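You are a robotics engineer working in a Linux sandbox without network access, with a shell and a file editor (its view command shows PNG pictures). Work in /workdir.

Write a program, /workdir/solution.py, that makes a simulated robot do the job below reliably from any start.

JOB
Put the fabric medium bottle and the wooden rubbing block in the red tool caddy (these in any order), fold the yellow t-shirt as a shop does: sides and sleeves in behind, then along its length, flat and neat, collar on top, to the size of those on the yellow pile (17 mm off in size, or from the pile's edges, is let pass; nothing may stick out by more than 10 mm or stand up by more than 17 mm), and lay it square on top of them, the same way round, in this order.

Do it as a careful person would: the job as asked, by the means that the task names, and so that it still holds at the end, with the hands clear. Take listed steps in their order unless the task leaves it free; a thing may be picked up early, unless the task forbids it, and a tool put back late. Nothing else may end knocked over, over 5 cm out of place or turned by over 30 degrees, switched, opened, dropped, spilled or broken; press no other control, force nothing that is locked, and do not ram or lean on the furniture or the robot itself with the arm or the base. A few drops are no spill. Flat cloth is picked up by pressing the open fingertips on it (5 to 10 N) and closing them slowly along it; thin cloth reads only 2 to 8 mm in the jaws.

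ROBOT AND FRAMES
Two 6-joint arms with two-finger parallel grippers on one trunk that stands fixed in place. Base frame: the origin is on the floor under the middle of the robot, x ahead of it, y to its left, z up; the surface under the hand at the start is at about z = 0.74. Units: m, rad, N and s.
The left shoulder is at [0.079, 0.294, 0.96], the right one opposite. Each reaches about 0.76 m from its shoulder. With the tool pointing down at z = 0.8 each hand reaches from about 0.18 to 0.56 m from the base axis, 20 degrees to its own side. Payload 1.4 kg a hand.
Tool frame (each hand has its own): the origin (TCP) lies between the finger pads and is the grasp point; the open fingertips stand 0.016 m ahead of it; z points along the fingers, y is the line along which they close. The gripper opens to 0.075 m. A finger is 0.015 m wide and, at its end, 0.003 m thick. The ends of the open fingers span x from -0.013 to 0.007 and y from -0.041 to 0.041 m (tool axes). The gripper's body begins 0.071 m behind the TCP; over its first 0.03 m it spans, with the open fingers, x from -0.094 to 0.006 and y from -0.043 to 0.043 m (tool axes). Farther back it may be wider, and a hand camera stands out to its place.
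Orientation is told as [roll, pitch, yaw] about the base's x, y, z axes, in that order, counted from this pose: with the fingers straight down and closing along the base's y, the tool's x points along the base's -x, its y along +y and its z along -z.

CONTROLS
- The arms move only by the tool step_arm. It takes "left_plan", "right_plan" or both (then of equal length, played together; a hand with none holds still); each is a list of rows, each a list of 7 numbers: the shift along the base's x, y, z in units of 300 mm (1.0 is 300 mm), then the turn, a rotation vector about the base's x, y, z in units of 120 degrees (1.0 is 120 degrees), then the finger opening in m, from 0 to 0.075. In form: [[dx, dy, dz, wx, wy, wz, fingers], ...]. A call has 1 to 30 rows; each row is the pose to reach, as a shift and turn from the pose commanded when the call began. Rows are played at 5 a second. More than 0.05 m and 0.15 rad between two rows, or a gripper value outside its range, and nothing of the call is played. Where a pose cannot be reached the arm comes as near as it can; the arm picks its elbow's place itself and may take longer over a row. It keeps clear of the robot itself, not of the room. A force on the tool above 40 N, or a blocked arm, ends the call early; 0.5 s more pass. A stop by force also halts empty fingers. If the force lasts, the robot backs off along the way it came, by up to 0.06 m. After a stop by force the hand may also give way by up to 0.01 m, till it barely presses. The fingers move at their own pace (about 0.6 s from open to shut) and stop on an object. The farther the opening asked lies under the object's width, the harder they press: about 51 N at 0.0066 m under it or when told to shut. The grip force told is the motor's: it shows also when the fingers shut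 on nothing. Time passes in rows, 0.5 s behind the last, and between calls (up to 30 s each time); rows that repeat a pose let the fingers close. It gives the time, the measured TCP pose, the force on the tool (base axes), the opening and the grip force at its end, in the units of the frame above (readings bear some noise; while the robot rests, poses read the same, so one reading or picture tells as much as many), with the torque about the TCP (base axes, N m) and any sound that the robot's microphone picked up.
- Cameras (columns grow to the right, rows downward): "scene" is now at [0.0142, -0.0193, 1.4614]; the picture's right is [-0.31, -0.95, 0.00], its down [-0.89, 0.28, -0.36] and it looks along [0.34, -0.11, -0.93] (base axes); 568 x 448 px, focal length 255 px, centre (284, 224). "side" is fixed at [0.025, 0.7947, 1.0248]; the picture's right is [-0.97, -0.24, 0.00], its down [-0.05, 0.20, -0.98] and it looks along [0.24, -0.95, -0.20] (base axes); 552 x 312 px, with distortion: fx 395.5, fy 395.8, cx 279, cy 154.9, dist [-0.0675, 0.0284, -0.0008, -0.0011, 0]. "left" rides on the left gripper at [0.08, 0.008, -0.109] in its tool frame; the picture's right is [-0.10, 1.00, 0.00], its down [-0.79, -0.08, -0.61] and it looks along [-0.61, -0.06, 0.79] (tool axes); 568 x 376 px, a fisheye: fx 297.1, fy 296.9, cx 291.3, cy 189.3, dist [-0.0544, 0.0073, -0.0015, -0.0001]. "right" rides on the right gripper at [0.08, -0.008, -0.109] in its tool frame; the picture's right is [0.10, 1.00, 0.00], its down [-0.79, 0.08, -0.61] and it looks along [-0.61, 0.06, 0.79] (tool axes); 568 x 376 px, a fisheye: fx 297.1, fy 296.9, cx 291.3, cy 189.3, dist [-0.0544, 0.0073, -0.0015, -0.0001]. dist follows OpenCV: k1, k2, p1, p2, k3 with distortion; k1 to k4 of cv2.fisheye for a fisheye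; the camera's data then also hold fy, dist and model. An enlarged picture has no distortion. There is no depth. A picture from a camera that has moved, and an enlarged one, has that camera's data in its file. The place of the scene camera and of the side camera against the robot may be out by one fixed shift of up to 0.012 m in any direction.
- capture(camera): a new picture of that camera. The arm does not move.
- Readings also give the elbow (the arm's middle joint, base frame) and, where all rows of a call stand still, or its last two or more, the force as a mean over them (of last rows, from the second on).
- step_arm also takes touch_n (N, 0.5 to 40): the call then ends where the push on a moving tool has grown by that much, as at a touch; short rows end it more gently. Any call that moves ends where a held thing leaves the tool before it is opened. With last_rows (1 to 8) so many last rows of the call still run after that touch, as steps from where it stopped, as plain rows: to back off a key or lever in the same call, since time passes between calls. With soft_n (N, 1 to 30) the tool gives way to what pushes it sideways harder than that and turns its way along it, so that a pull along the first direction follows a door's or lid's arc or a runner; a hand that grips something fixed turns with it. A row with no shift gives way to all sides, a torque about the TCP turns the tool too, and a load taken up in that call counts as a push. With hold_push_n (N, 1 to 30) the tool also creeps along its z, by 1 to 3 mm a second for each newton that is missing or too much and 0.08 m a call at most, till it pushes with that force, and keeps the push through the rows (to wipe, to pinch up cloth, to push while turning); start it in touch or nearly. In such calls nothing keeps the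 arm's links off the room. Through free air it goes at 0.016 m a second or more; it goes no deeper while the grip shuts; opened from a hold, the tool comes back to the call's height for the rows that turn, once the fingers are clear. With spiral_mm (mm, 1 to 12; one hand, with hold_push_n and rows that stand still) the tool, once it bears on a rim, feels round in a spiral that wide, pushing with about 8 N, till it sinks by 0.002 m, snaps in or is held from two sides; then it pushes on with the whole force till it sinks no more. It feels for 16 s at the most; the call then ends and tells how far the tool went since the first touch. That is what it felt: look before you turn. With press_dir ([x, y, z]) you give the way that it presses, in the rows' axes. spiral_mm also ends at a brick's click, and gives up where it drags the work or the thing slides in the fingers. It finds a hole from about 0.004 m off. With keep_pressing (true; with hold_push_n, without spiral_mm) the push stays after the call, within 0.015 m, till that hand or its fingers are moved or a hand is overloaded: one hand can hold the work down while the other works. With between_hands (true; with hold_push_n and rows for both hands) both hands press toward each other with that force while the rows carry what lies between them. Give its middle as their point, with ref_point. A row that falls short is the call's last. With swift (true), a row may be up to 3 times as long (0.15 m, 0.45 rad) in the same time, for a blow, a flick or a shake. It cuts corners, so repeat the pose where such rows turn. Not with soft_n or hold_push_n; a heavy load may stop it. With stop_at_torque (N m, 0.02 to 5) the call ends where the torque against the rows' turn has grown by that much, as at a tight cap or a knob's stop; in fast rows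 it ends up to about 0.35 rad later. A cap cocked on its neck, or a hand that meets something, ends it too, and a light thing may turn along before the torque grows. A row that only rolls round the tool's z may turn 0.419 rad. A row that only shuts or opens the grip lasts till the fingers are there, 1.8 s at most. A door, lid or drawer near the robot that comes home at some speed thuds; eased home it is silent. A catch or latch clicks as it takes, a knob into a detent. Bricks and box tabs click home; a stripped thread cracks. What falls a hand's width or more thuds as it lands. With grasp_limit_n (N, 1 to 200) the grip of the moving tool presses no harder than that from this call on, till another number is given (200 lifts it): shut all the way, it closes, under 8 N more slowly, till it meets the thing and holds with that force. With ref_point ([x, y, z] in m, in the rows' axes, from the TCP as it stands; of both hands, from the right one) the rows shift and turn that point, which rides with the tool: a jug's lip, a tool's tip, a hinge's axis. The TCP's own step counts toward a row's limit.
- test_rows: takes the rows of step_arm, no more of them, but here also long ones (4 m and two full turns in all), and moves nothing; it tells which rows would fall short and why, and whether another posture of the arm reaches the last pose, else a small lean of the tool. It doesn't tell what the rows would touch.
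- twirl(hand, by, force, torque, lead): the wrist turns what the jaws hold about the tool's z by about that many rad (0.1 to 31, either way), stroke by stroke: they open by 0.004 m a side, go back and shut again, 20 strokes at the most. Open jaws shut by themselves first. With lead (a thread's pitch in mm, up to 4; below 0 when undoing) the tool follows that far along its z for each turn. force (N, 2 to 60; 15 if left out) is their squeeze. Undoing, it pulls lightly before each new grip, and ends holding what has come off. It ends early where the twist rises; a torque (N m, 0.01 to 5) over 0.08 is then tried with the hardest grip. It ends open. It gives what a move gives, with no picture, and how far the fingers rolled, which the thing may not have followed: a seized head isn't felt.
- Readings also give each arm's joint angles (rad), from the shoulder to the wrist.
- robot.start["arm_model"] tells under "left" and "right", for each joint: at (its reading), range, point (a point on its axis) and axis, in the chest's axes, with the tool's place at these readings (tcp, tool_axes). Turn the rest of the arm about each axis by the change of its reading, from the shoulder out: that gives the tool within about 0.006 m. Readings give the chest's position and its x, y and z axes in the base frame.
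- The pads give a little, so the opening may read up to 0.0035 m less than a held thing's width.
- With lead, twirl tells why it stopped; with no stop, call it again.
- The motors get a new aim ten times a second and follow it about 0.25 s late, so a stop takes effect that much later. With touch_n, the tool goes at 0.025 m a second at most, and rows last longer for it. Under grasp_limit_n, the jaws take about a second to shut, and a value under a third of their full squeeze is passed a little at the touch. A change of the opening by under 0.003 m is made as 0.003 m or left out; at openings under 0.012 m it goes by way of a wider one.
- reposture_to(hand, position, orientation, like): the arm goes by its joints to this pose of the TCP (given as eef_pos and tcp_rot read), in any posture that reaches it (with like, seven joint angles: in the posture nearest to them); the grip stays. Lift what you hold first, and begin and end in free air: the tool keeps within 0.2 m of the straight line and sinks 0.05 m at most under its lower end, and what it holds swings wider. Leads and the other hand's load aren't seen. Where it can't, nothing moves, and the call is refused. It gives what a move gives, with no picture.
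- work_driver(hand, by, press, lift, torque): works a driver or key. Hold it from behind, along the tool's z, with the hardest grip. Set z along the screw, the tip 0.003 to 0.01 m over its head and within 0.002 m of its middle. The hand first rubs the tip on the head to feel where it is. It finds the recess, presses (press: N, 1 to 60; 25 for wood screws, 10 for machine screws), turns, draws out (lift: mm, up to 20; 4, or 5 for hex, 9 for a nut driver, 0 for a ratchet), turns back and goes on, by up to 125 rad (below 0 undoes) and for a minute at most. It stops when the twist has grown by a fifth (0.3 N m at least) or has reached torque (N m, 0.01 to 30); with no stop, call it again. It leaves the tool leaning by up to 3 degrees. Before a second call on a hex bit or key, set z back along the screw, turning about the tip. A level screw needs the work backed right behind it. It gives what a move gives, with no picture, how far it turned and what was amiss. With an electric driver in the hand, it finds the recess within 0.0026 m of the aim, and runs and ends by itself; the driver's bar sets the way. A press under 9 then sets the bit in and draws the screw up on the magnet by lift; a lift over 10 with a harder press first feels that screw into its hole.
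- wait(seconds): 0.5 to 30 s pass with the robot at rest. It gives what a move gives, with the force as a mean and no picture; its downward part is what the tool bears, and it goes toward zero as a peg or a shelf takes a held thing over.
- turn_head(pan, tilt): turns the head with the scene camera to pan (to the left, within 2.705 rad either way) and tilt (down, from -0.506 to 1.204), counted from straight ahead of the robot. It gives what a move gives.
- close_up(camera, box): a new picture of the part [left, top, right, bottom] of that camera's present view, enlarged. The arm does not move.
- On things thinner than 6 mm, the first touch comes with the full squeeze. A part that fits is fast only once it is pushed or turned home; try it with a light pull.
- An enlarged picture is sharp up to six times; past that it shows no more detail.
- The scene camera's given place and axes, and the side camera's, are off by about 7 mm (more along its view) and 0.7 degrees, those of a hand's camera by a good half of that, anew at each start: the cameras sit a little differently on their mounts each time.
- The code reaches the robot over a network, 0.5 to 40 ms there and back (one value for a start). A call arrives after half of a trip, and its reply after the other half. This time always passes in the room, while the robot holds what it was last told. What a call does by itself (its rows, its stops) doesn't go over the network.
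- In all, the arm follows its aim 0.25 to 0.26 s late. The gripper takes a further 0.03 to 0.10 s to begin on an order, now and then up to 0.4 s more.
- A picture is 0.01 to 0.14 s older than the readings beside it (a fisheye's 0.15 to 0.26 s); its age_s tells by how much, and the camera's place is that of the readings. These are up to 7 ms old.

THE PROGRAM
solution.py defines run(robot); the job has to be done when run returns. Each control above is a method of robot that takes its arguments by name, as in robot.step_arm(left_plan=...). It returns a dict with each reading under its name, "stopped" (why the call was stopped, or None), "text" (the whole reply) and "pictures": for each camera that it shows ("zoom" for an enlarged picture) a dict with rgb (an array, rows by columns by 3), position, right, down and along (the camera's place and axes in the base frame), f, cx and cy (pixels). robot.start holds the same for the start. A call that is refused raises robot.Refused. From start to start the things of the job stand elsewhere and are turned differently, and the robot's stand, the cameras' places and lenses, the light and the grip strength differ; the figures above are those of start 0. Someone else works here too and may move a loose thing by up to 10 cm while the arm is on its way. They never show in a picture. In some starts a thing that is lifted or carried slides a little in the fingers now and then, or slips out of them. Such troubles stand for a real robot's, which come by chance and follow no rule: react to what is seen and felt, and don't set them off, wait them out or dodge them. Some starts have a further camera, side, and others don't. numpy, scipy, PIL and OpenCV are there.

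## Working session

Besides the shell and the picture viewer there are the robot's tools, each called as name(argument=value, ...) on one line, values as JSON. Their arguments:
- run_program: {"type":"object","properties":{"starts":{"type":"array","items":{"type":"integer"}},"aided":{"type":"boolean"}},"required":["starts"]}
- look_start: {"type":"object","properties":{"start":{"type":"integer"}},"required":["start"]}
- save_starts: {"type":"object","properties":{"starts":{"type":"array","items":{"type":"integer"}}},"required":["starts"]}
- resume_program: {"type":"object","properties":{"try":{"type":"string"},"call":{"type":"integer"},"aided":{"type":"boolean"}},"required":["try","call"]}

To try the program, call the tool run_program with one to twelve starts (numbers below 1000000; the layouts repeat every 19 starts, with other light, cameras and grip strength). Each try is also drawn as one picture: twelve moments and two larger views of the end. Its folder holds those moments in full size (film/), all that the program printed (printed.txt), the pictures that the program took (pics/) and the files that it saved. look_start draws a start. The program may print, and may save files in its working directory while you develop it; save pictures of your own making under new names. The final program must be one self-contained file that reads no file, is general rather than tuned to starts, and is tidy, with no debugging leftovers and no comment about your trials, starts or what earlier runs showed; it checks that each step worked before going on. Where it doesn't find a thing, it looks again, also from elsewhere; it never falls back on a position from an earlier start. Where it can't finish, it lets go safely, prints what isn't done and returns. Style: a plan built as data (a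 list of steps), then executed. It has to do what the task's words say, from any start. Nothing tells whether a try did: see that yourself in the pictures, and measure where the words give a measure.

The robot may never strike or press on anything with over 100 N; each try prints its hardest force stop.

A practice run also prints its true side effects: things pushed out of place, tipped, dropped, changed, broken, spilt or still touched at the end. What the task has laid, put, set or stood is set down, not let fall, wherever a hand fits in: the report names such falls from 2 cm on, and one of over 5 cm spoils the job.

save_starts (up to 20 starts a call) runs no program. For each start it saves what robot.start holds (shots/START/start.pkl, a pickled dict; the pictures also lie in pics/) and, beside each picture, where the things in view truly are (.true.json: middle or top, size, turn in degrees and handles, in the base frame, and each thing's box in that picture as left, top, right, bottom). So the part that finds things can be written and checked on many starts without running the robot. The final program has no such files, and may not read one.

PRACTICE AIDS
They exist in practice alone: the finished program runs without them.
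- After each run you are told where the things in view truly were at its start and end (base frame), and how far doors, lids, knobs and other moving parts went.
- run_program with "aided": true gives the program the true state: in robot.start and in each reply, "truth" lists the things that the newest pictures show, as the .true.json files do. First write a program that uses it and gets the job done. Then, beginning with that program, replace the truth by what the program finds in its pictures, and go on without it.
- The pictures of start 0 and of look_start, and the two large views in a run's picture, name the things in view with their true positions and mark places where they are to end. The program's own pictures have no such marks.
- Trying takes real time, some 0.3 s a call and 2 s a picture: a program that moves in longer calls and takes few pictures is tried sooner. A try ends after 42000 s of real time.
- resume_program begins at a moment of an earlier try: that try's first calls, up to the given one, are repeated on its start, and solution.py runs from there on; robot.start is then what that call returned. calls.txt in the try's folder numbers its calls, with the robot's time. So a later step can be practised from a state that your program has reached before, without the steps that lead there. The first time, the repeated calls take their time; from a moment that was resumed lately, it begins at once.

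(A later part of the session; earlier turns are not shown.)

View /workdir/runs/048_start139/xp.png

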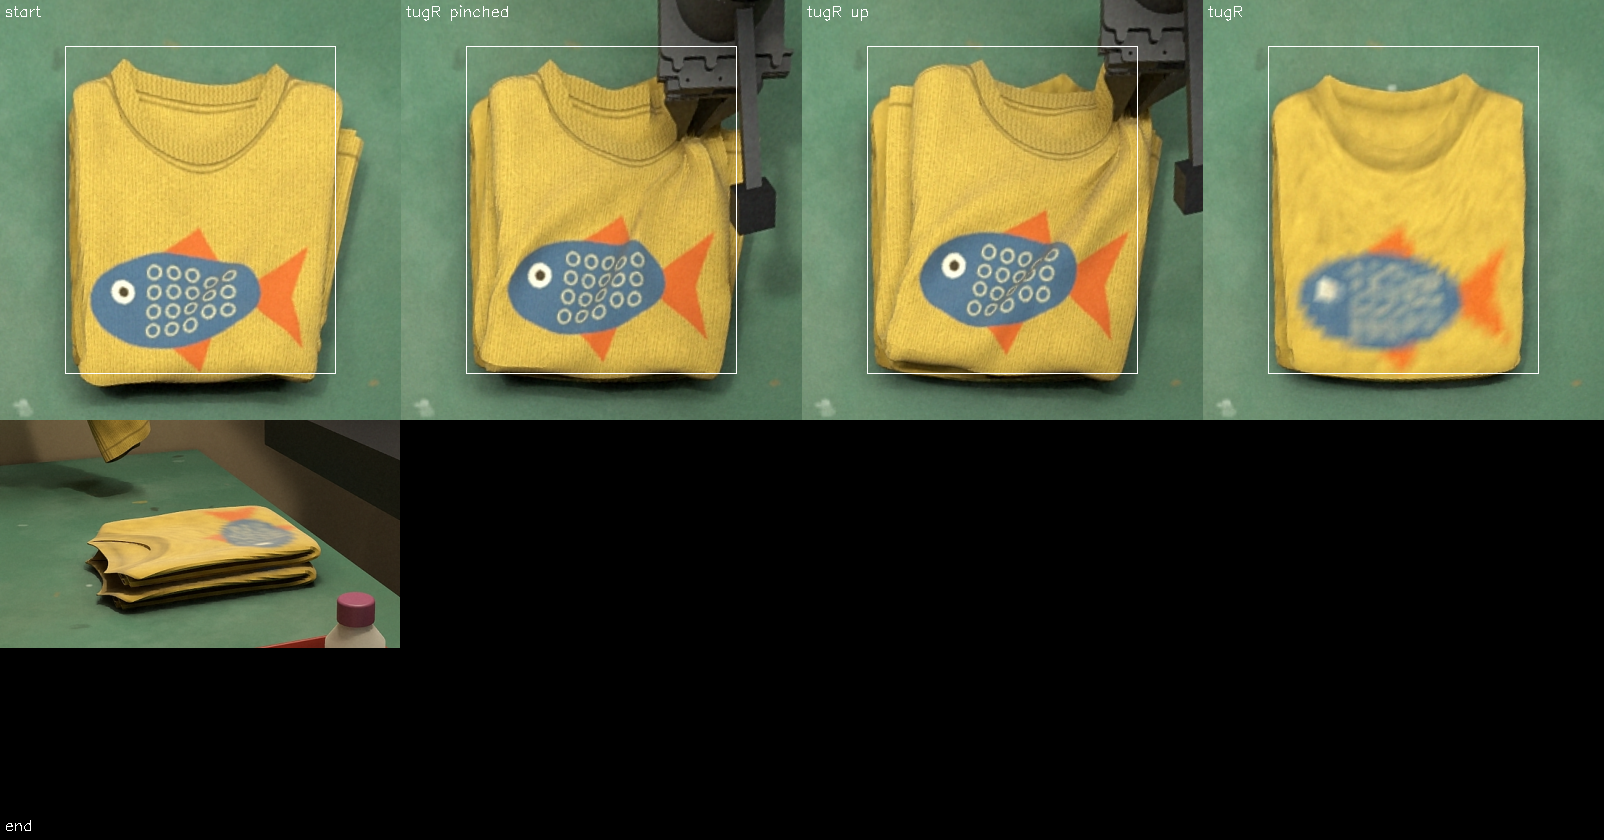

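```bash
cd /workdir; grep -E " R p=" runs/048_start139/log.txt | cut -c1-150 | tail -16
```

```text
#8 t=270.6 rt=25 move<park n=13 R p=[ 0.4155 -0.4246  1.2752] e=[-5 -5 -5] lean=[-17  79   0] F=[-2.0, 1.8, -4.1] w=0.0452 g=0.0
#12 t=275.0 rt=35 move n=13 R p=[ 0.402  -0.1586  0.834 ] e=[-5 -5  4] lean=[ 0 12 -1] F=[0.0, 0.0, 1.8] w=0.0403 g=0.0
#13 t=275.7 rt=36 settle n=1 R p=[ 0.4092 -0.1537  0.8321] e=[-1 -3  2] lean=[ 0 13  0] F=[-6.2, -2.9, 0.9] w=0.0403 g=0.0
#14 t=276.4 rt=40  n=1 R p=[ 0.407  -0.1545  0.8142] e=[-4 -4  2] lean=[-1 12  1] F=[-1.7, -0.2, 2.9] w=0.0403 g=0.0
#15 t=277.6 rt=53 touch_down n=3 R p=[ 0.4092 -0.1528  0.8105] e=[-1 -2  6] lean=[-1 13  2] F=[0.3, 1.3, 2.9] w=0.0403 g=0.0
#16 t=278.7 rt=55 touch_down n=3 R p=[ 0.4091 -0.1527  0.8065] e=[-2 -2  6] lean=[-1 13  2] F=[-0.2, 1.1, 3.3] w=0.0403 g=0.0
#17 t=279.8 rt=57 touch_down n=3 R p=[ 0.4096 -0.1524  0.8035] e=[-1 -1  6] lean=[-1 13  2] F=[0.1, 0.1, 2.6] w=0.0403 g=0.0
#18 t=280.9 rt=75 touch_down n=3 R p=[ 0.4094 -0.1517  0.7998] e=[-1 -1  6] lean=[-1 13  2] F=[-1.0, 1.2, 4.1] w=0.04 g=0.1
#19 t=282.1 rt=108 touch_down n=3 R p=[ 0.409  -0.1519  0.7967] e=[-2 -1  6] lean=[-1 13  2] F=[-2.0, 0.1, 3.7] w=0.04 g=0.1
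#20 t=283.2 rt=141 touch_down n=3 R p=[ 0.4092 -0.1517  0.7946] e=[-1 -1  6] lean=[-1 13  2] F=[-0.9, 0.5, 5.3] w=0.04 g=0.2
#21 t=284.3 rt=168 touch_down n=3 R p=[ 0.4091 -0.1517  0.7941] e=[-2 -1  6] lean=[-1 13  2] F=[-2.0, 0.1, 6.0] w=0.04 g=0.0
#22 t=286.4 rt=214 grip n=1 R p=[ 0.4096 -0.1518  0.7934] e=[-1 -1  6] lean=[-1 13  2] F=[1.1, 0.6, 6.2] w=0.0081 g=42.7
#24 t=288.3 rt=261  n=5 R p=[ 0.4087 -0.172   0.8202] e=[-1  0  2] lean=[-2 13  2] F=[5.9, 3.2, -2.3] w=0.0078 g=40.9
#26 t=289.6 rt=287  n=1 R p=[ 0.405  -0.1728  0.8105] e=[-4 -1  5] lean=[-1 13  2] F=[-0.4, -0.8, 3.1] w=0.0078 g=41.0
#27 t=290.7 rt=308  n=3 R p=[ 0.4088 -0.1864  0.8357] e=[0 1 0] lean=[-1 14  3] F=[-0.4, 1.1, -4.6] w=0.0238 g=0.0
#29 t=294.0 rt=361 move<park n=13 R p=[ 0.4151 -0.4202  1.2772] e=[-5  0 -3] lean=[-16  78   0] F=[-2.4, 1.1, -5.6] w=0.0447 g=0.2
```

```bash
cd /workdir; cp dev/sol044_final.py solution.py; wc -l src/*.py; cat src/f_fold.py
```

```text
  112 src/a_head.py
  201 src/b_view.py
  112 src/c_find.py
  298 src/d_arms.py
  297 src/e_job.py
  671 src/f_fold.py
   47 src/g_run.py
 1738 total

# ---------------------------------------------------------------- cloth

PINCH_OPENING, PINCH_PUSH = 0.045, 5
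FOUR_PLIES, BOTH_PLIES, ONE_PLY = 0.003, 0.0023, 0.0013
RIDGE, HOVER = 0.018, 0.062
NEAREST_TIP = (0.218, -np.inf, -np.inf)
# The way of the opening fingers as (outward, up, opening).
RELEASE = [(0.008, 0.0, 0.024), (0.016, 0.03, 0.024)]


def touching_height(pose):
    """How high the fingertips' middle is when their lowest corner is on the cloth."""
    return CLOTH_Z + np.abs(np.sin(np.radians(pose.lean[1:]))) @ [0.01, pose.opening / 2]


def pinch_pose(job, hand, point, yaw, pitch, **limits):
    pose = Pose(raised(point, CLOTH_Z + 0.005), np.array([yaw, pitch, 0]), PINCH_OPENING)
    return job.arms.posture(hand, pose, PINCH_CHANGES, **limits)


def press_on(job, poses, lags):
    """Sets the open fingertips on the cloth, level, and learns the arms' error in height from the touch."""
    arms = job.arms
    job.approach({hand: pose.shifted(0.04 * UP - lags[hand]) for hand, pose in poses.items()})
    arms.play([{hand: arms.levelled(hand, pose).shifted(0.01 * UP - lags[hand]) for hand, pose in poses.items()}], pace=0.02)
    if arms.touch_down(poses, PINCH_PUSH):
        for hand, pose in poses.items():
            arms.correct(hand, np.clip(touching_height(pose) - arms.measured(hand).tip[2], -0.02, 0.02) * UP)


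def pinch(job, places, outline, least=BOTH_PLIES, along=np.zeros(3), skew=1.0, inward=np.zeros(2)):
    """Presses the open fingertips on the cloth and closes them along it.

    places gives each hand's (point, yaw, pitch); outline is cloth for the hands' cameras to go by.
    In the direction `along` both hands have to miss their points alike, to within `skew`.
    A hand that gets too little tries again, opened wider and shifted by `inward`.
    """
    arms, misses = job.arms, {}
    poses = {hand: pinch_pose(job, hand, *place) or pinch_pose(job, hand, *place, slack=0.012)
             for hand, place in places.items()}
    if None in poses.values():
        raise Trouble("the shirt is out of reach")
    lags = job.home_in({hand: pose.shifted(HOVER * UP) for hand, pose in poses.items()}, outline)
    for attempt in range(4):
        for _ in range(4):
            press_on(job, poses, lags)
            for hand, pose in poses.items():
                if along.any():
                    job.sight(hand, outline)
                misses[hand] = LEVEL @ (arms.measured(hand).tip - pose.tip)
            print("misses", misses)  # DEV
            if all(np.linalg.norm(misses[hand]) < 0.007 for hand in poses) and np.ptp(np.dot(list(misses.values()), along)) < skew:
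                break
            others = [misses[hand] @ along * along for hand in misses if hand not in poses]
            lags = {hand: lags[hand] + misses[hand] - sum(others) for hand in poses}
            arms.play([{hand: arms.aim[hand].shifted(0.03 * UP) for hand in poses}])
        else:
            press_on(job, poses, lags)
        arms.grip(poses, 0.0, hold_push_n=PINCH_PUSH, **DOWNWARD)
        poses = {hand: pose.opened(pose.opening + 0.005).shifted(raised(inward, 0.0)) for hand, pose in poses.items()
                 if not (least if attempt < 2 else ONE_PLY) <= arms.width(hand) < 0.016}
        if not poses:
            return
        arms.play([{hand: arms.aim[hand].shifted(rise * UP).opened(pose.opening) for hand, pose in poses.items()}
                   for rise in (0.01, 0.04)])
    raise Trouble("the fingers get no hold on the shirt")


def carry_cloth(job, ways, pace):
    if not job.arms.move(ways, pace):
        raise Trouble("an arm was stopped while it carried the shirt")
    if min(map(job.arms.width, ways)) < 0.001:
        raise Trouble("the shirt slipped out of the fingers")


def let_go(job, hands, outward, way=RELEASE):
    """Opens the fingers so that they wipe the pinched ridge outward, and takes the hands away."""
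    arms, outward = job.arms, raised(outward, 0.0)
    arms.move({hand: [Pose(np.maximum(arms.aim[hand].tip + out * outward + up * UP, NEAREST_TIP), arms.aim[hand].lean, opening)
                      for out, up, opening in way] for hand in hands}, pace=0.016)
    arms.park(hands, rise=0.06)


# ---------------------------------------------------------------- the sides

# The strip tapers toward the hem, so that the hem half is hidden behind the collar half in the end.
HEM_POINT, SHOULDER_POINT, SIDE_POINT = np.array([(0.028, 0.085), (0.392, 0.095), (0.13, 0.135)])
HEM_END, COLLAR_END = SHIRT_OUTLINE[SHIRT_OUTLINE[:, 0] < 0.12], SHIRT_OUTLINE[SHIRT_OUTLINE[:, 0] > 0.24]
HEM_RANGE, STRIP_ANGLE, STRIP_Y = (0.26, 0.303), -4.8, -0.032
TAUT, RETRY_INWARD = 0.012, 0.006
# Each hand's way as (distance to the right of where it ends, height): up till the shirt hangs free, down to
# the right so that the right side lies face down, and back over it so that the left side goes under.
ZIGZAGS = {"left": [(-0.07, 0.35)] * 4 + [(0.014, 0.311), (0.144, 0.231), (0.231, 0.163),
                                           (0.192, 0.163), (0.095, 0.052), (0.06, 0.026), (RIDGE, 0.012)],
           "right": [(-0.052, 0.357)] * 4 + [(0.033, 0.318), (0.166, 0.238), (0.263, 0.174),
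                                             (0.224, 0.174), (0.103, 0.056), (0.06, 0.026), (RIDGE, 0.012)]}
# A hem that is laid right at the table's edge comes out wider, unless the hand goes this much lower.
EDGE_DIP = 0.008
# A hand in the air droops by this part of its reach beyond some distance.
DROOP, DROOP_FROM = 0.12, 0.66
# How each hand is rolled on its way back.
TRAILING = {"left": -30, "right": 0}


def locate_shirt(job, guess, outline):
    for _ in range(2):
        view = job.look(shirt_box(guess))
        fit = fit_outline(view, guess, outline)
        if fit:
            return fit[0], chart(view, shirt_box(fit[0]), CLOTH_Z)
        guess = guess_shirt(job.look_round()) or guess
    raise Trouble("the shirt does not lie flat where it can be seen")


def hem_in_reach(job):
    """Whether the left hand can pinch the hem with its fingers square to the fold line, and with some reach to spare."""
    pose = pinch_pose(job, "left", job.shirt.at(HEM_POINT) + (0, -0.006), job.shirt.angle, 0)
    return pose is not None and abs(pose.lean[0] - job.shirt.angle) < 15


def shoulder_in_reach(job):
    pose = pinch_pose(job, "right", job.shirt.at(SHOULDER_POINT), job.shirt.angle, 25, slack=0.035)
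    return pose is not None and pose.lean[1] < 34


def pinch_and_draw(job, point, part, in_reach, beyond=0.0):
    """Pinches the flat shirt with the left hand and draws it, away from its middle, till it is in reach."""
    arms = job.arms
    shirt, outline = locate_shirt(job, job.shirt, part)
    pinch(job, {"left": (shirt.at(point), shirt.angle, 0)}, outline, inward=RETRY_INWARD * shirt.axes[0])
    way = normed(point - SHIRT_MIDDLE)
    for pull in np.arange(0, 0.16, 0.005):
        job.shirt = shirt.shifted(pull * way)
        if job.shirt.origin[0] < 0.212 or in_reach(job):
            break
    job.shirt = job.shirt.shifted(beyond * way)
    left = Pose(arms.measured("left").tip + raised(job.shirt.origin - shirt.origin, 0.008),
                np.array([*arms.aim["left"].lean[:2], -10]), 0.0)
    right = pinch_pose(job, "right", job.shirt.at(SHOULDER_POINT), shirt.angle, 25)
    carry_cloth(job, {"left": [arms.posture("left", left, other=right, margin=0.025) or left]}, 0.02)


def take_hem(job):
    """Pinches the left fold line at the hem, anew if a ply slips out. A shirt far to the right is first drawn by its side."""
    job.shirt, _ = locate_shirt(job, job.shirt, SHIRT_OUTLINE)
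    if not hem_in_reach(job):
        pinch_and_draw(job, SIDE_POINT, SHIRT_OUTLINE, hem_in_reach, beyond=0.015)
        let_go(job, ["left"], job.shirt.axes[1])
    pinch_and_draw(job, HEM_POINT, HEM_END, shoulder_in_reach)
    if job.arms.width("left") < BOTH_PLIES:
        let_go(job, ["left"], job.shirt.axes[1])
        pinch_and_draw(job, HEM_POINT, HEM_END, shoulder_in_reach)


def take_shoulder(job):
    job.shirt, outline = locate_shirt(job, job.shirt, COLLAR_END)
    pinch(job, {"right": (job.shirt.at(SHOULDER_POINT), job.shirt.angle, 25)}, outline, inward=-RETRY_INWARD * job.shirt.axes[0])


def fold_sides(job):
    """Lifts the shirt by the held line and lays it down in a zigzag, which puts both sides in behind."""
    arms = job.arms
    crease = Frame(np.array([np.clip(job.table_edge + 0.02, *HEM_RANGE), STRIP_Y]), STRIP_ANGLE)
    held = {hand: arms.measured(hand) for hand in HANDS}
    line = held["right"].tip - held["left"].tip
    span, start = np.linalg.norm(line) + TAUT, crease.shifted((HEM_POINT[0] - TAUT / 2, 0))
    shortenings = span - np.sqrt(span ** 2 - np.square(np.subtract(*ZIGZAGS.values())).sum(1))
    ways = {}
    for hand, places in (("left", shortenings), ("right", np.full_like(shortenings, span))):
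        lean = np.array([arms.aim[hand].lean[0] + crease.angle - heading(line), arms.aim[hand].lean[1], 0])
        lift = DROOP * max(start.origin[0] + places[0] - DROOP_FROM, 0.0)
        lift -= EDGE_DIP * (hand == "left" and crease.origin[0] < job.table_edge + 0.013)
        ways[hand] = [replace(arms.aim[hand], tip=held[hand].tip + 0.04 * UP)]
        ways[hand] += [Pose(raised(start.at((u, -aside)), CLOTH_Z + height + lift * (height > 0.1)), lean, 0.0)
                       for u, (aside, height) in zip(places, ZIGZAGS[hand])]
        ways[hand][-3:] = [replace(pose, lean=lean + (0, 0, TRAILING[hand])) for pose in ways[hand][-3:]]
    carry_cloth(job, {hand: way[:5] for hand, way in ways.items()}, pace=0.025)
    carry_cloth(job, {hand: way[5:8] for hand, way in ways.items()}, pace=0.025)
    carry_cloth(job, {hand: way[8:] for hand, way in ways.items()}, pace=0.025)
    across = raised(crease.axes[1], 0.0)
    arms.settle({hand: way[-1] for hand, way in ways.items()}, keep=np.outer(across, across))
    let_go(job, HANDS, crease.axes[1])
    job.shirt = crease.shifted((SHIRT_LENGTH, -FOLDED_WIDTH / 2))
    job.hook("strip")  # DEV


# ---------------------------------------------------------------- the partly folded shirt

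# From here on the shirt's frame has its origin on the middle line, level with the collar's tips.
STRIP_THICKNESS, PACKET_THICKNESS = 0.011, 0.026


def see_folded(job, length, z):
    """A view of the partly folded shirt, and the points that it covers at height z."""
    middle = job.shirt.shifted((-length / 2, 0))
    for box in (box_round(middle.at(CORNERS * [length, FOLDED_WIDTH]), 0.06), TABLE_AREA):
        view = job.look(box)
        patches = cloth_patches(view, box, [z], length / 10)
        if patches:
            return view, min(patches, key=lambda patch: np.linalg.norm(patch.mean(0) - middle.origin))
    raise Trouble("the shirt is not in view")


def folded_edges(view, points, thickness):
    """The edges in space of the partly folded shirt: its rim half way up, its print on top."""
    inside, outline = cKDTree(points[::7]), []
    for part, inner in ((0.4, False), (1.0, True)):
        edges = chart(view, box_round(points, 0.02), CLOTH_Z + part * thickness)
        cover = inside.query_ball_point(edges[:, :2], 0.01, return_length=True)
        outline.append(edges[(cover > 0) & ((cover > 36) == inner)])
    return np.vstack(outline)


def frame_through(marks, points):
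    """The frame in which two points lie at two marks, the first of them exactly."""
    return Frame(points[0], heading(points[0] - points[1]) - heading(marks[0] - marks[1])).shifted(-marks[0])


def find_marks(job, view, points, floor, thickness):
    """The middles of the collar and of the print of the partly folded shirt."""
    oval = next(find_prints(view, box_round(points, 0.0), floor + thickness), None)
    if oval is None:
        raise Trouble("the shirt does not lie face up")
    neck = find_neck(view, Frame(oval.origin, job.shirt.angle).shifted(-PRINT_FROM_COLLAR), floor + 0.008)
    guess = oval.shifted(-PRINT_FROM_COLLAR) if neck is None else frame_through([np.zeros(2), PRINT_FROM_COLLAR], [neck, oval.origin])
    return np.array([find_collar(view, guess, floor + 0.003), oval.origin])


def side_line(frame, points, side):
    """A frame along the left (1) or right (-1) edge of the shirt with its sides folded in."""
    u, v = frame.local(points).T
    stations = np.arange(0.05 - SHIRT_LENGTH, -0.055, 0.01)
    edge = [side * np.max(side * v[abs(u - station) < 0.002], initial=-1.0) for station in stations]
    slope, offset = np.polyfit(stations, edge, 1)
    return Frame(frame.at((0, offset)), frame.angle + np.degrees(np.arctan(slope)))


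def measure_strip(job):
    """Sets the frame of the shirt with its sides folded in, and the places of its marks. Returns its width and edges."""
    view, points = see_folded(job, SHIRT_LENGTH, CLOTH_Z + 0.4 * STRIP_THICKNESS)
    marks = find_marks(job, view, points, CLOTH_Z, STRIP_THICKNESS)
    job.shirt = Frame(marks[0], job.shirt.angle)
    for _ in range(2):
        left, right = (side_line(job.shirt, points, side) for side in (1, -1))
        job.shirt = Frame((left.origin + right.origin) / 2, (left.angle + right.angle) / 2)
    job.marks = job.shirt.local(marks)
    middle = (-SHIRT_LENGTH / 2, 0)
    return np.linalg.norm(left.at(middle) - right.at(middle)), folded_edges(view, points, STRIP_THICKNESS)


def measure_packet(job):
    """Sets the frame, the length and the edges of the folded shirt."""
    view, points = see_folded(job, FOLDED_LENGTH, CLOTH_Z + 0.4 * PACKET_THICKNESS)
    job.shirt = frame_through(job.marks, find_marks(job, view, points, CLOTH_Z, PACKET_THICKNESS))
    u, v = job.shirt.local(points).T
    job.packet_length = -np.mean([u[abs(v - side * PINCH_ASIDE) < 0.008].min(initial=0.0) for side in (1, -1)])
    job.packet_edges = folded_edges(view, points, PACKET_THICKNESS)


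# ---------------------------------------------------------------- the length

# How far the last fold lies from the collar's tips, and each pinch from the middle line. The left hand gathers
# its ridge short of its aim, so the line of the pinches slants.
FOLD_FROM_COLLAR, PINCH_ASIDE, FOLD_SLANT = 0.222, 0.06, 0.005
# How the hands are held across the shirt, as (yaw, pitch) at two distances from the robot: leaning apart, side by side.
CROSS_RANGE, CROSS_LEANS = (0.3, 0.5), {"left": [(-98, 38), (-88, 44)], "right": [(78, 36), (78, 36)]}
# The way of the held fold as (distance from its farthest or nearest place, height): up and on, which draws the hem
# after it, then back over the hem half. It stays low, so that the sides and sleeves stay in.
RISING = [(-0.03, 0.07), (0.0, 0.11)]
TUCKING = [(0.085, 0.11), (0.042, 0.066), (0.014, 0.032), (0.0, 0.018)]
NEAREST_FOLD, FARTHEST_FOLD, FOLD_ADVANCE = 0.262, 0.595, 0.072


def held_pose(hand, point, z, tilt=0):
    """A pose of a hand that holds the shirt across; a tilt swings its fingertips toward the collar."""
< truncated lines 286-392 >
...ET_PRESS)
        job.shirt = goal.shifted((job.packet_length, 0))
        measure_packet(job)
        job.hook("pushed")  # DEV
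        if misplacement(behind_fold(job), place, PACKET_SLACK) < tolerance:
            return
    raise Trouble("the shirt does not slide")


def pile_rows(job, frames):
    """The right hand's poses on one spot of the pile as it goes through some frames, with the fingertips side by side."""
    for spot, yaw, pitch in itertools.product(PILE_SPOTS, (0, -10, 10, -20, 20), sorted(range(-20, 42, 4), key=abs)):
        poses = [Pose(raised(frame.at(spot), PILE_Z + 0.003), np.array([frame.angle + yaw, pitch, 0]), 0.075) for frame in frames]
        if all(job.arms.allows("right", pose.tip, pose.lean)[0] for pose in poses):
            return [{"right": pose} for pose in poses]
    raise Trouble("the pile is out of reach")


def fetch_pile(job):
    """Slides the pile in line with the shirt, behind its fold."""
    job.pile_home = see_pile(job, job.pile.origin)
    job.set_pile(job.pile_home, PILE_Z)
    goal = behind_fold(job)
    for tolerance in (1.0, 1.0, 2.2):
        beside = [goal.shifted((0, -0.22))] if goal.local(job.pile.origin)[1] < -0.25 else []
        slide(job, pile_rows(job, [job.pile, *beside, goal]), PILE_PRESS)
        job.set_pile(see_pile(job, goal.origin), PILE_Z)
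        if misplacement(job.pile, goal) < tolerance:
            return
    raise Trouble("the pile does not come within reach of both hands")


# ---------------------------------------------------------------- onto the pile

# How far from the fold it is pinched, and how far the fold ends up behind the hands.
FOLD_PINCH, FOLD_OVERRUN = 0.026, 0.03
# The way of the held fold as (distance short of its end, height over the pile, tilt of the hands): first so high that
# the shirt's ends climb the pile's edge, then down. It goes higher still if they take the pile along.
CLIMBING = [(0.19, 0.078, 15), (0.145, 0.078, 15), (0.1, 0.075, 15), (0.055, 0.058, 5)]
LANDING = [(0.022, 0.035, 0), (0.0, 0.016, 0)]
MORE_LIFT, MOST_LIFT, MOST_STEER = 0.025, 0.05, 6.0
# The way of the opening fingers that lays the pinched fold over, as (outward, up, opening).
SMOOTHING = [(0.012, 0.0, 0.03), (0.02, 0.01, 0.03), (0.034, 0.004, 0.03), (0.042, -0.004, 0.03), (0.042, 0.03, 0.03)]


def pile_view(job):
    return job.look(box_round(job.pile.origin, 0.19))


def near_end(job, view):
    """The edges of the pile's near end and print, which stay in view while the shirt is drawn on, in the pile's frame."""
    edges = chart(view, box_round(job.pile.origin, 0.16), PILE_Z - 0.007)
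    outline = np.column_stack([job.pile.local(edges), edges[:, 2], edges[:, 3:] @ job.pile.axes.T])
    return outline[(outline[:, 0] < -0.06) & (abs(outline[:, 1]) < 0.11)]


def follow_pile(job, pile_end):
    """Looks whether the pile's near end is where it was. If it is not, notes where the pile is and returns True."""
    view = pile_view(job)
    gaps, _ = cKDTree(near_end(job, view)[:, :2]).query(pile_end[abs(pile_end[:, 3]) > 0.7, :2])
    fit = np.mean(gaps < 0.004) < 0.35 and fit_outline(view, job.pile, pile_end, least=60)
    print("LAY still", np.mean(gaps < 0.004), len(gaps), fit)  # DEV
    if fit:
        job.set_pile(fit[0], PILE_Z)
    return bool(fit)


def fold_row(job, held, pile, short, height, tilt=0, steer=0.0):
    """The poses in which the hands hold the fold over a pile."""
    fold = Frame(pile.at((FOLD_OVERRUN - job.packet_length / 2 + short, 0)), pile.angle + steer)
    middle = (held["left"][0] + held["right"][0]) / 2
    return {hand: held_pose(hand, fold.at(held[hand] + (-middle, 0.002 * side)), PILE_Z + height, tilt) for hand, side in SIDES.items()}


def carry_fold(job, *rows):
    carry_cloth(job, {hand: [row[hand] for row in rows] for hand in HANDS}, 0.02)


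def climb_pile(job, held, pile_end):
    """Draws the held shirt up the pile's edge. A pile that comes along is slid back under the hands."""
    place, lift = job.pile, 0.0
    carry_fold(job, *({hand: held_pose(hand, job.shirt.at(held[hand]), z, tilt) for hand in HANDS}
                      for z, tilt in ((CLOTH_Z + 0.035, 0), (PILE_Z + CLIMBING[0][1], 15))))
    for short, height, tilt in CLIMBING:
        for _ in range(3):
            carry_fold(job, fold_row(job, held, job.pile, short, height + lift, tilt))
            job.hook("climb")  # DEV
            if not follow_pile(job, pile_end):
                break
            lift = min(lift + MORE_LIFT, MOST_LIFT)
            if misplacement(job.pile, place) > 0.8:
                rows = [fold_row(job, held, pile, min(short, 0.13), 0.02) for pile in (job.pile, place)]
                carry_fold(job, rows[0])
                press_along(job, rows, PILE_PRESS / 2)
                job.set_pile(place, PILE_Z)
                carry_fold(job, fold_row(job, held, place, short + 0.04, height + lift, tilt))
                follow_pile(job, pile_end)


def collar_miss(job, short):
    """How far from its place over the pile the collar of the held shirt is, along the pile and to its left."""
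    goal = job.pile.shifted(job.marks[0] + (job.packet_length / 2 + short, 0))
    collar = find_neck(pile_view(job), goal.shifted((0.012, 0)), PILE_Z + 0.012)
    print("LAY", job.pile, collar is not None and goal.local(collar))  # DEV
    return np.zeros(2) if collar is None else goal.local(collar)


def lay_on_pile(job):
    """Takes the folded shirt by its fold and draws it up onto the pile, which pulls both its halves straight."""
    length, pile_end = job.packet_length, near_end(job, pile_view(job))
    held = pinch_across(job, FOLD_PINCH - length, np.vstack([job.packet_edges, job.pile.place(PILE_OUTLINE)]), BOTH_PLIES, skew=0.004)
    print("held", held)  # DEV
    climb_pile(job, held, pile_end)
    steer = 0.0
    for (last, _, _), (short, height, tilt) in zip([CLIMBING[-1], *LANDING], LANDING):
        beyond, aside = collar_miss(job, last)
        steer = np.clip(steer - 0.8 * np.degrees(aside / length), -MOST_STEER, MOST_STEER)
        print("LAY steer", steer)  # DEV
        carry_fold(job, fold_row(job, held, job.pile, short or np.clip(-beyond / 2, -0.005, 0.01), height, tilt, steer))
        job.hook("over")  # DEV
    let_go(job, HANDS, -job.pile.axes[0], SMOOTHING)
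    job.set_pile(job.pile, PILE_Z + PACKET_THICKNESS)
    job.hook("done")  # DEV


# ---------------------------------------------------------------- the shirt's sides

PILE_SIDE, NEAT, LET_PASS = 0.0945, 0.004, 0.017
# Where along the pile its sides are patted, and the way of the shut fingers as (distance from its side, height over it).
PAT_PLACES = (0.075, 0.04, 0.0)
PAT = [(0.036, -0.002), (0.014, -0.001), (-0.003, 0.005)]


def feel_for_table(job, pose):
    """Sets the right fingertips down at a pose, level. Returns the height at which they meet something."""
    arms = job.arms
    arms.move({"right": [pose.shifted(0.11 * UP)]})
    arms.settle({"right": pose}, keep=LEVEL)
    arms.play([{"right": replace(arms.levelled("right", pose), tip=raised(arms.aim["right"].tip, TABLE_Z + 0.02))}], pace=0.015)
    arms.touch_down(["right"], PUSH_DOWN)
    return arms.measured("right").tip[2]


def overhangs(job):
    """How far the shirt reaches beyond the left (1) and the right (-1) side of the pile."""
    patches = cloth_patches(pile_view(job), box_round(job.pile.origin, 0.19), [PILE_Z + 0.01], 0.02)
    if not patches:
        raise Trouble("the pile is not in view")
    u, v = job.pile.local(patches[0]).T
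    return {side: np.max(side * v[u > -0.04]) - PILE_SIDE for side in (1, -1)}


def pat_side(job, side, overhang, deeper):
    """Pushes what hangs over one side of the pile back in, with the flat of the right hand's shut fingers."""
    arms = job.arms

    def pose(along, gap, z):
        return Pose(raised(job.pile.at((along, side * (PILE_SIDE + gap))), z), np.array([job.pile.angle, 13, 0]), 0.0)

    clear = max(PAT[0][0], overhang + 0.018)
    floor = feel_for_table(job, pose(PAT_PLACES[0], clear, TABLE_Z + 0.01))
    top = PILE_Z + np.clip(floor - TABLE_Z, -0.008, 0.008)
    for along in PAT_PLACES:
        way = [pose(along, clear, top + PAT[0][1])] + [pose(along, gap - deeper, top + height) for gap, height in PAT[1:]]
        arms.play([{"right": way[0]}], pace=0.02)
        arms.settle({"right": way[0]})
        lag = (arms.measured("right").tip - arms.aim["right"].tip) * UP
        arms.play([{"right": step.shifted(-lag)} for step in way[1:]], pace=0.01)
        arms.settle({"right": way[-1]})
        arms.play([{"right": pose(along, clear, top + PAT[-1][1]).shifted(-lag)}], pace=0.02)
    arms.park(["right"], rise=0.08)


def square_sides(job):
    """Pats in the edges of the shirt that hang over the pile's sides."""
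    for deeper in (0.0, 0.005):
        hanging = {side: overhang for side, overhang in overhangs(job).items() if overhang > NEAT + deeper / 2}
        print("OVERHANG", overhangs(job))  # DEV
        if not hanging:
            return
        for side, overhang in hanging.items():
            pat_side(job, side, overhang, deeper)
        job.hook("patted")  # DEV
    print("OVERHANG", overhangs(job))  # DEV
    if max(overhangs(job).values()) > LET_PASS:
        raise Trouble("the shirt hangs over the pile's side")


# ---------------------------------------------------------------- the pile's way back

# The fingertips push the pile's left foot, just over the table, in strokes that are short enough to keep that height.
PUSH_DOWN, PUSH_HEIGHT, PUSH_ASIDE = 4, 0.004, FOLDED_WIDTH / 2 + 0.016
FIRST_STROKE, LONGEST_STROKE = 0.12, 0.21
# How they are set down beside it, as (gap, pitch), the best first.
PUSH_STARTS = [(0.034, -8), (0.034, -4), (0.026, -4), (0.034, 0), (0.024, 0), (0.03, 6), (0.018, 4), (0.018, 8)]
LESS_YAW = np.outer(np.arange(0, -32, -2), (1, 0, 0))
# The sharpest turn that a pushed pile follows, in degrees a metre, and how far off its middle it is pushed for that.
SHARPEST_TURN, TURN_LEVER = 140, 0.024
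# How far the right wrist turns the hand's yaw past the heading of its arm.
WRIST_TURN = 120


def push_pose(job, pile, along=0.0, pitch=-8):
    """The right hand at the left foot of a pile, as square to it as the wrist turns; None if it is out of reach."""
    pose = Pose(raised(pile.at((along, PUSH_ASIDE)), TABLE_Z + 0.01), np.array([job.square_yaw + pile.angle, pitch, 0]), 0.075)
    return job.arms.posture("right", pose, LESS_YAW, slack=0.016)


def rim_room(job, pose):
    """The gap between the sloping backs of the fingers and the caddy's rim."""
    backs = Frame(pose.tip[:2], pose.lean[0]).at([(0.055 - 0.0014 * pose.lean[1], side * 0.05) for side in (1, -1)])
    return job.caddy.outside(CADDY_SIZE, backs).min()


def steering(job, goal):
    """The length and the turn (degrees a metre) of the first of the gentlest strokes that take the pile to goal.

    A pushed pile goes square to the two fingertips, so it is steered like a cart, as far as the wrist turns.
    """
    distance = job.pile.origin[1] - goal.origin[1]
    count = min(int(np.ceil(distance / LONGEST_STROKE)), 4)
    turns = np.array(list(itertools.product(np.linspace(-1, 1, 15), repeat=count)))
    x, angle, step = job.pile.origin[0], job.pile.angle, distance / count / 8
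    for k in range(8 * count):
        reach = x + 1j * (job.pile.origin[1] - (k + 1) * step + PUSH_ASIDE) - complex(*SHOULDERS["right"][:2])
        angle = np.minimum(angle + SHARPEST_TURN * turns[:, k // 8] * step, np.angle(reach, deg=True) + WRIST_TURN - job.square_yaw)
        x = x + step * np.tan(np.radians(angle))
    costs = np.square((x - goal.origin[0]) / 0.008) + np.square((angle - goal.angle) / 10) + np.square(turns).sum(1)
    return -job.pile.local(goal.origin)[1] / count, SHARPEST_TURN * turns[costs.argmin(), 0]


def stroke(job, length, turn, farther):
    """The right hand's poses for one push, from a place beside the pile that is as clear of the caddy as may be."""
    pile, lever = job.pile, 0.005 - TURN_LEVER * turn / SHARPEST_TURN
    starts = [(pose, along) for along, (gap, pitch) in itertools.product(np.linspace(lever, -0.04, 3), PUSH_STARTS)
              if (pose := push_pose(job, pile.shifted((0, gap + farther)), along, pitch))]
    if not starts:
        raise Trouble("the hand does not get beside the pile")
    start, along = max(starts, key=lambda found: min(rim_room(job, found[0]), 0.0))
    poses, count = [start], int(np.ceil(length / 0.02))
    while len(poses) < count + 2 and (pose := push_pose(job, pile, along, start.lean[1])):
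        poses.append(pose)
        pile = Frame(pile.origin, pose.lean[0] - job.square_yaw).shifted((0, -length / count))
        pile = Frame(pile.origin, pile.angle + turn * length / count)
    return poses


def push_pile(job, length, turn):
    """Makes one stroke. Fingers that land on something are set down anew, a little farther off or nearer."""
    arms = job.arms
    for farther in (0.0, 0.012, -0.008):
        poses = stroke(job, length, turn, farther)
        floor = feel_for_table(job, poses[0])
        if floor < TABLE_Z + 0.015:
            z, roll = min(floor, TABLE_Z + 0.007) + PUSH_HEIGHT, arms.aim["right"].lean * (0, 0, 1)
            if arms.play([{"right": Pose(raised(pose.tip, z), pose.lean + roll, pose.opening)} for pose in poses], pace=0.022):
                arms.settle({"right": poses[-1]}, keep=LEVEL)
            job.pile = Frame(arms.measured("right").tip[:2], arms.aim["right"].lean[0] - job.square_yaw).shifted((0, -PUSH_ASIDE))
            arms.play([{"right": arms.aim["right"].shifted(raised(0.025 * job.pile.axes[1], 0.012))}])
            break
    arms.park(["right"], rise=0.1)


def is_home(pile, home):
    return np.linalg.norm(pile.origin - home.origin) < 0.045 and abs(pile.angle - home.angle) < 25


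def return_pile(job):
    """Slides the pile back to its place, and checks that by the print of the shirt that lies on top."""
    home, job.shirt = job.pile_home, None
    if home is None or is_home(job.pile, home):
        return
    job.arms.obstacles.pop("pile", None)
    marker, _ = see_print(job, job.pile.origin, job.pile_top)
    slip, twist = marker.local(job.pile.origin), job.pile.angle - marker.angle
    for longest in [FIRST_STROKE] + [LONGEST_STROKE] * 5:
        if job.pile.local(home.origin)[1] > -0.022:
            break
        length, turn = steering(job, home)
        print("PILE stroke", length, turn)  # DEV
        push_pile(job, min(length, longest), turn)
        print("PILE pushed", job.pile)  # DEV
        marker, _ = see_print(job, job.pile.origin, job.pile_top)
        job.square_yaw = np.clip(job.square_yaw + 0.8 * (job.pile.angle - marker.angle - twist), 82, 100)
        job.pile = Frame(marker.at(slip), marker.angle + twist)
        print("PILE", job.pile, home, job.square_yaw)  # DEV
        job.hook("home")  # DEV
    if not is_home(job.pile, home):
        raise Trouble("the pile is not back in its place")
```

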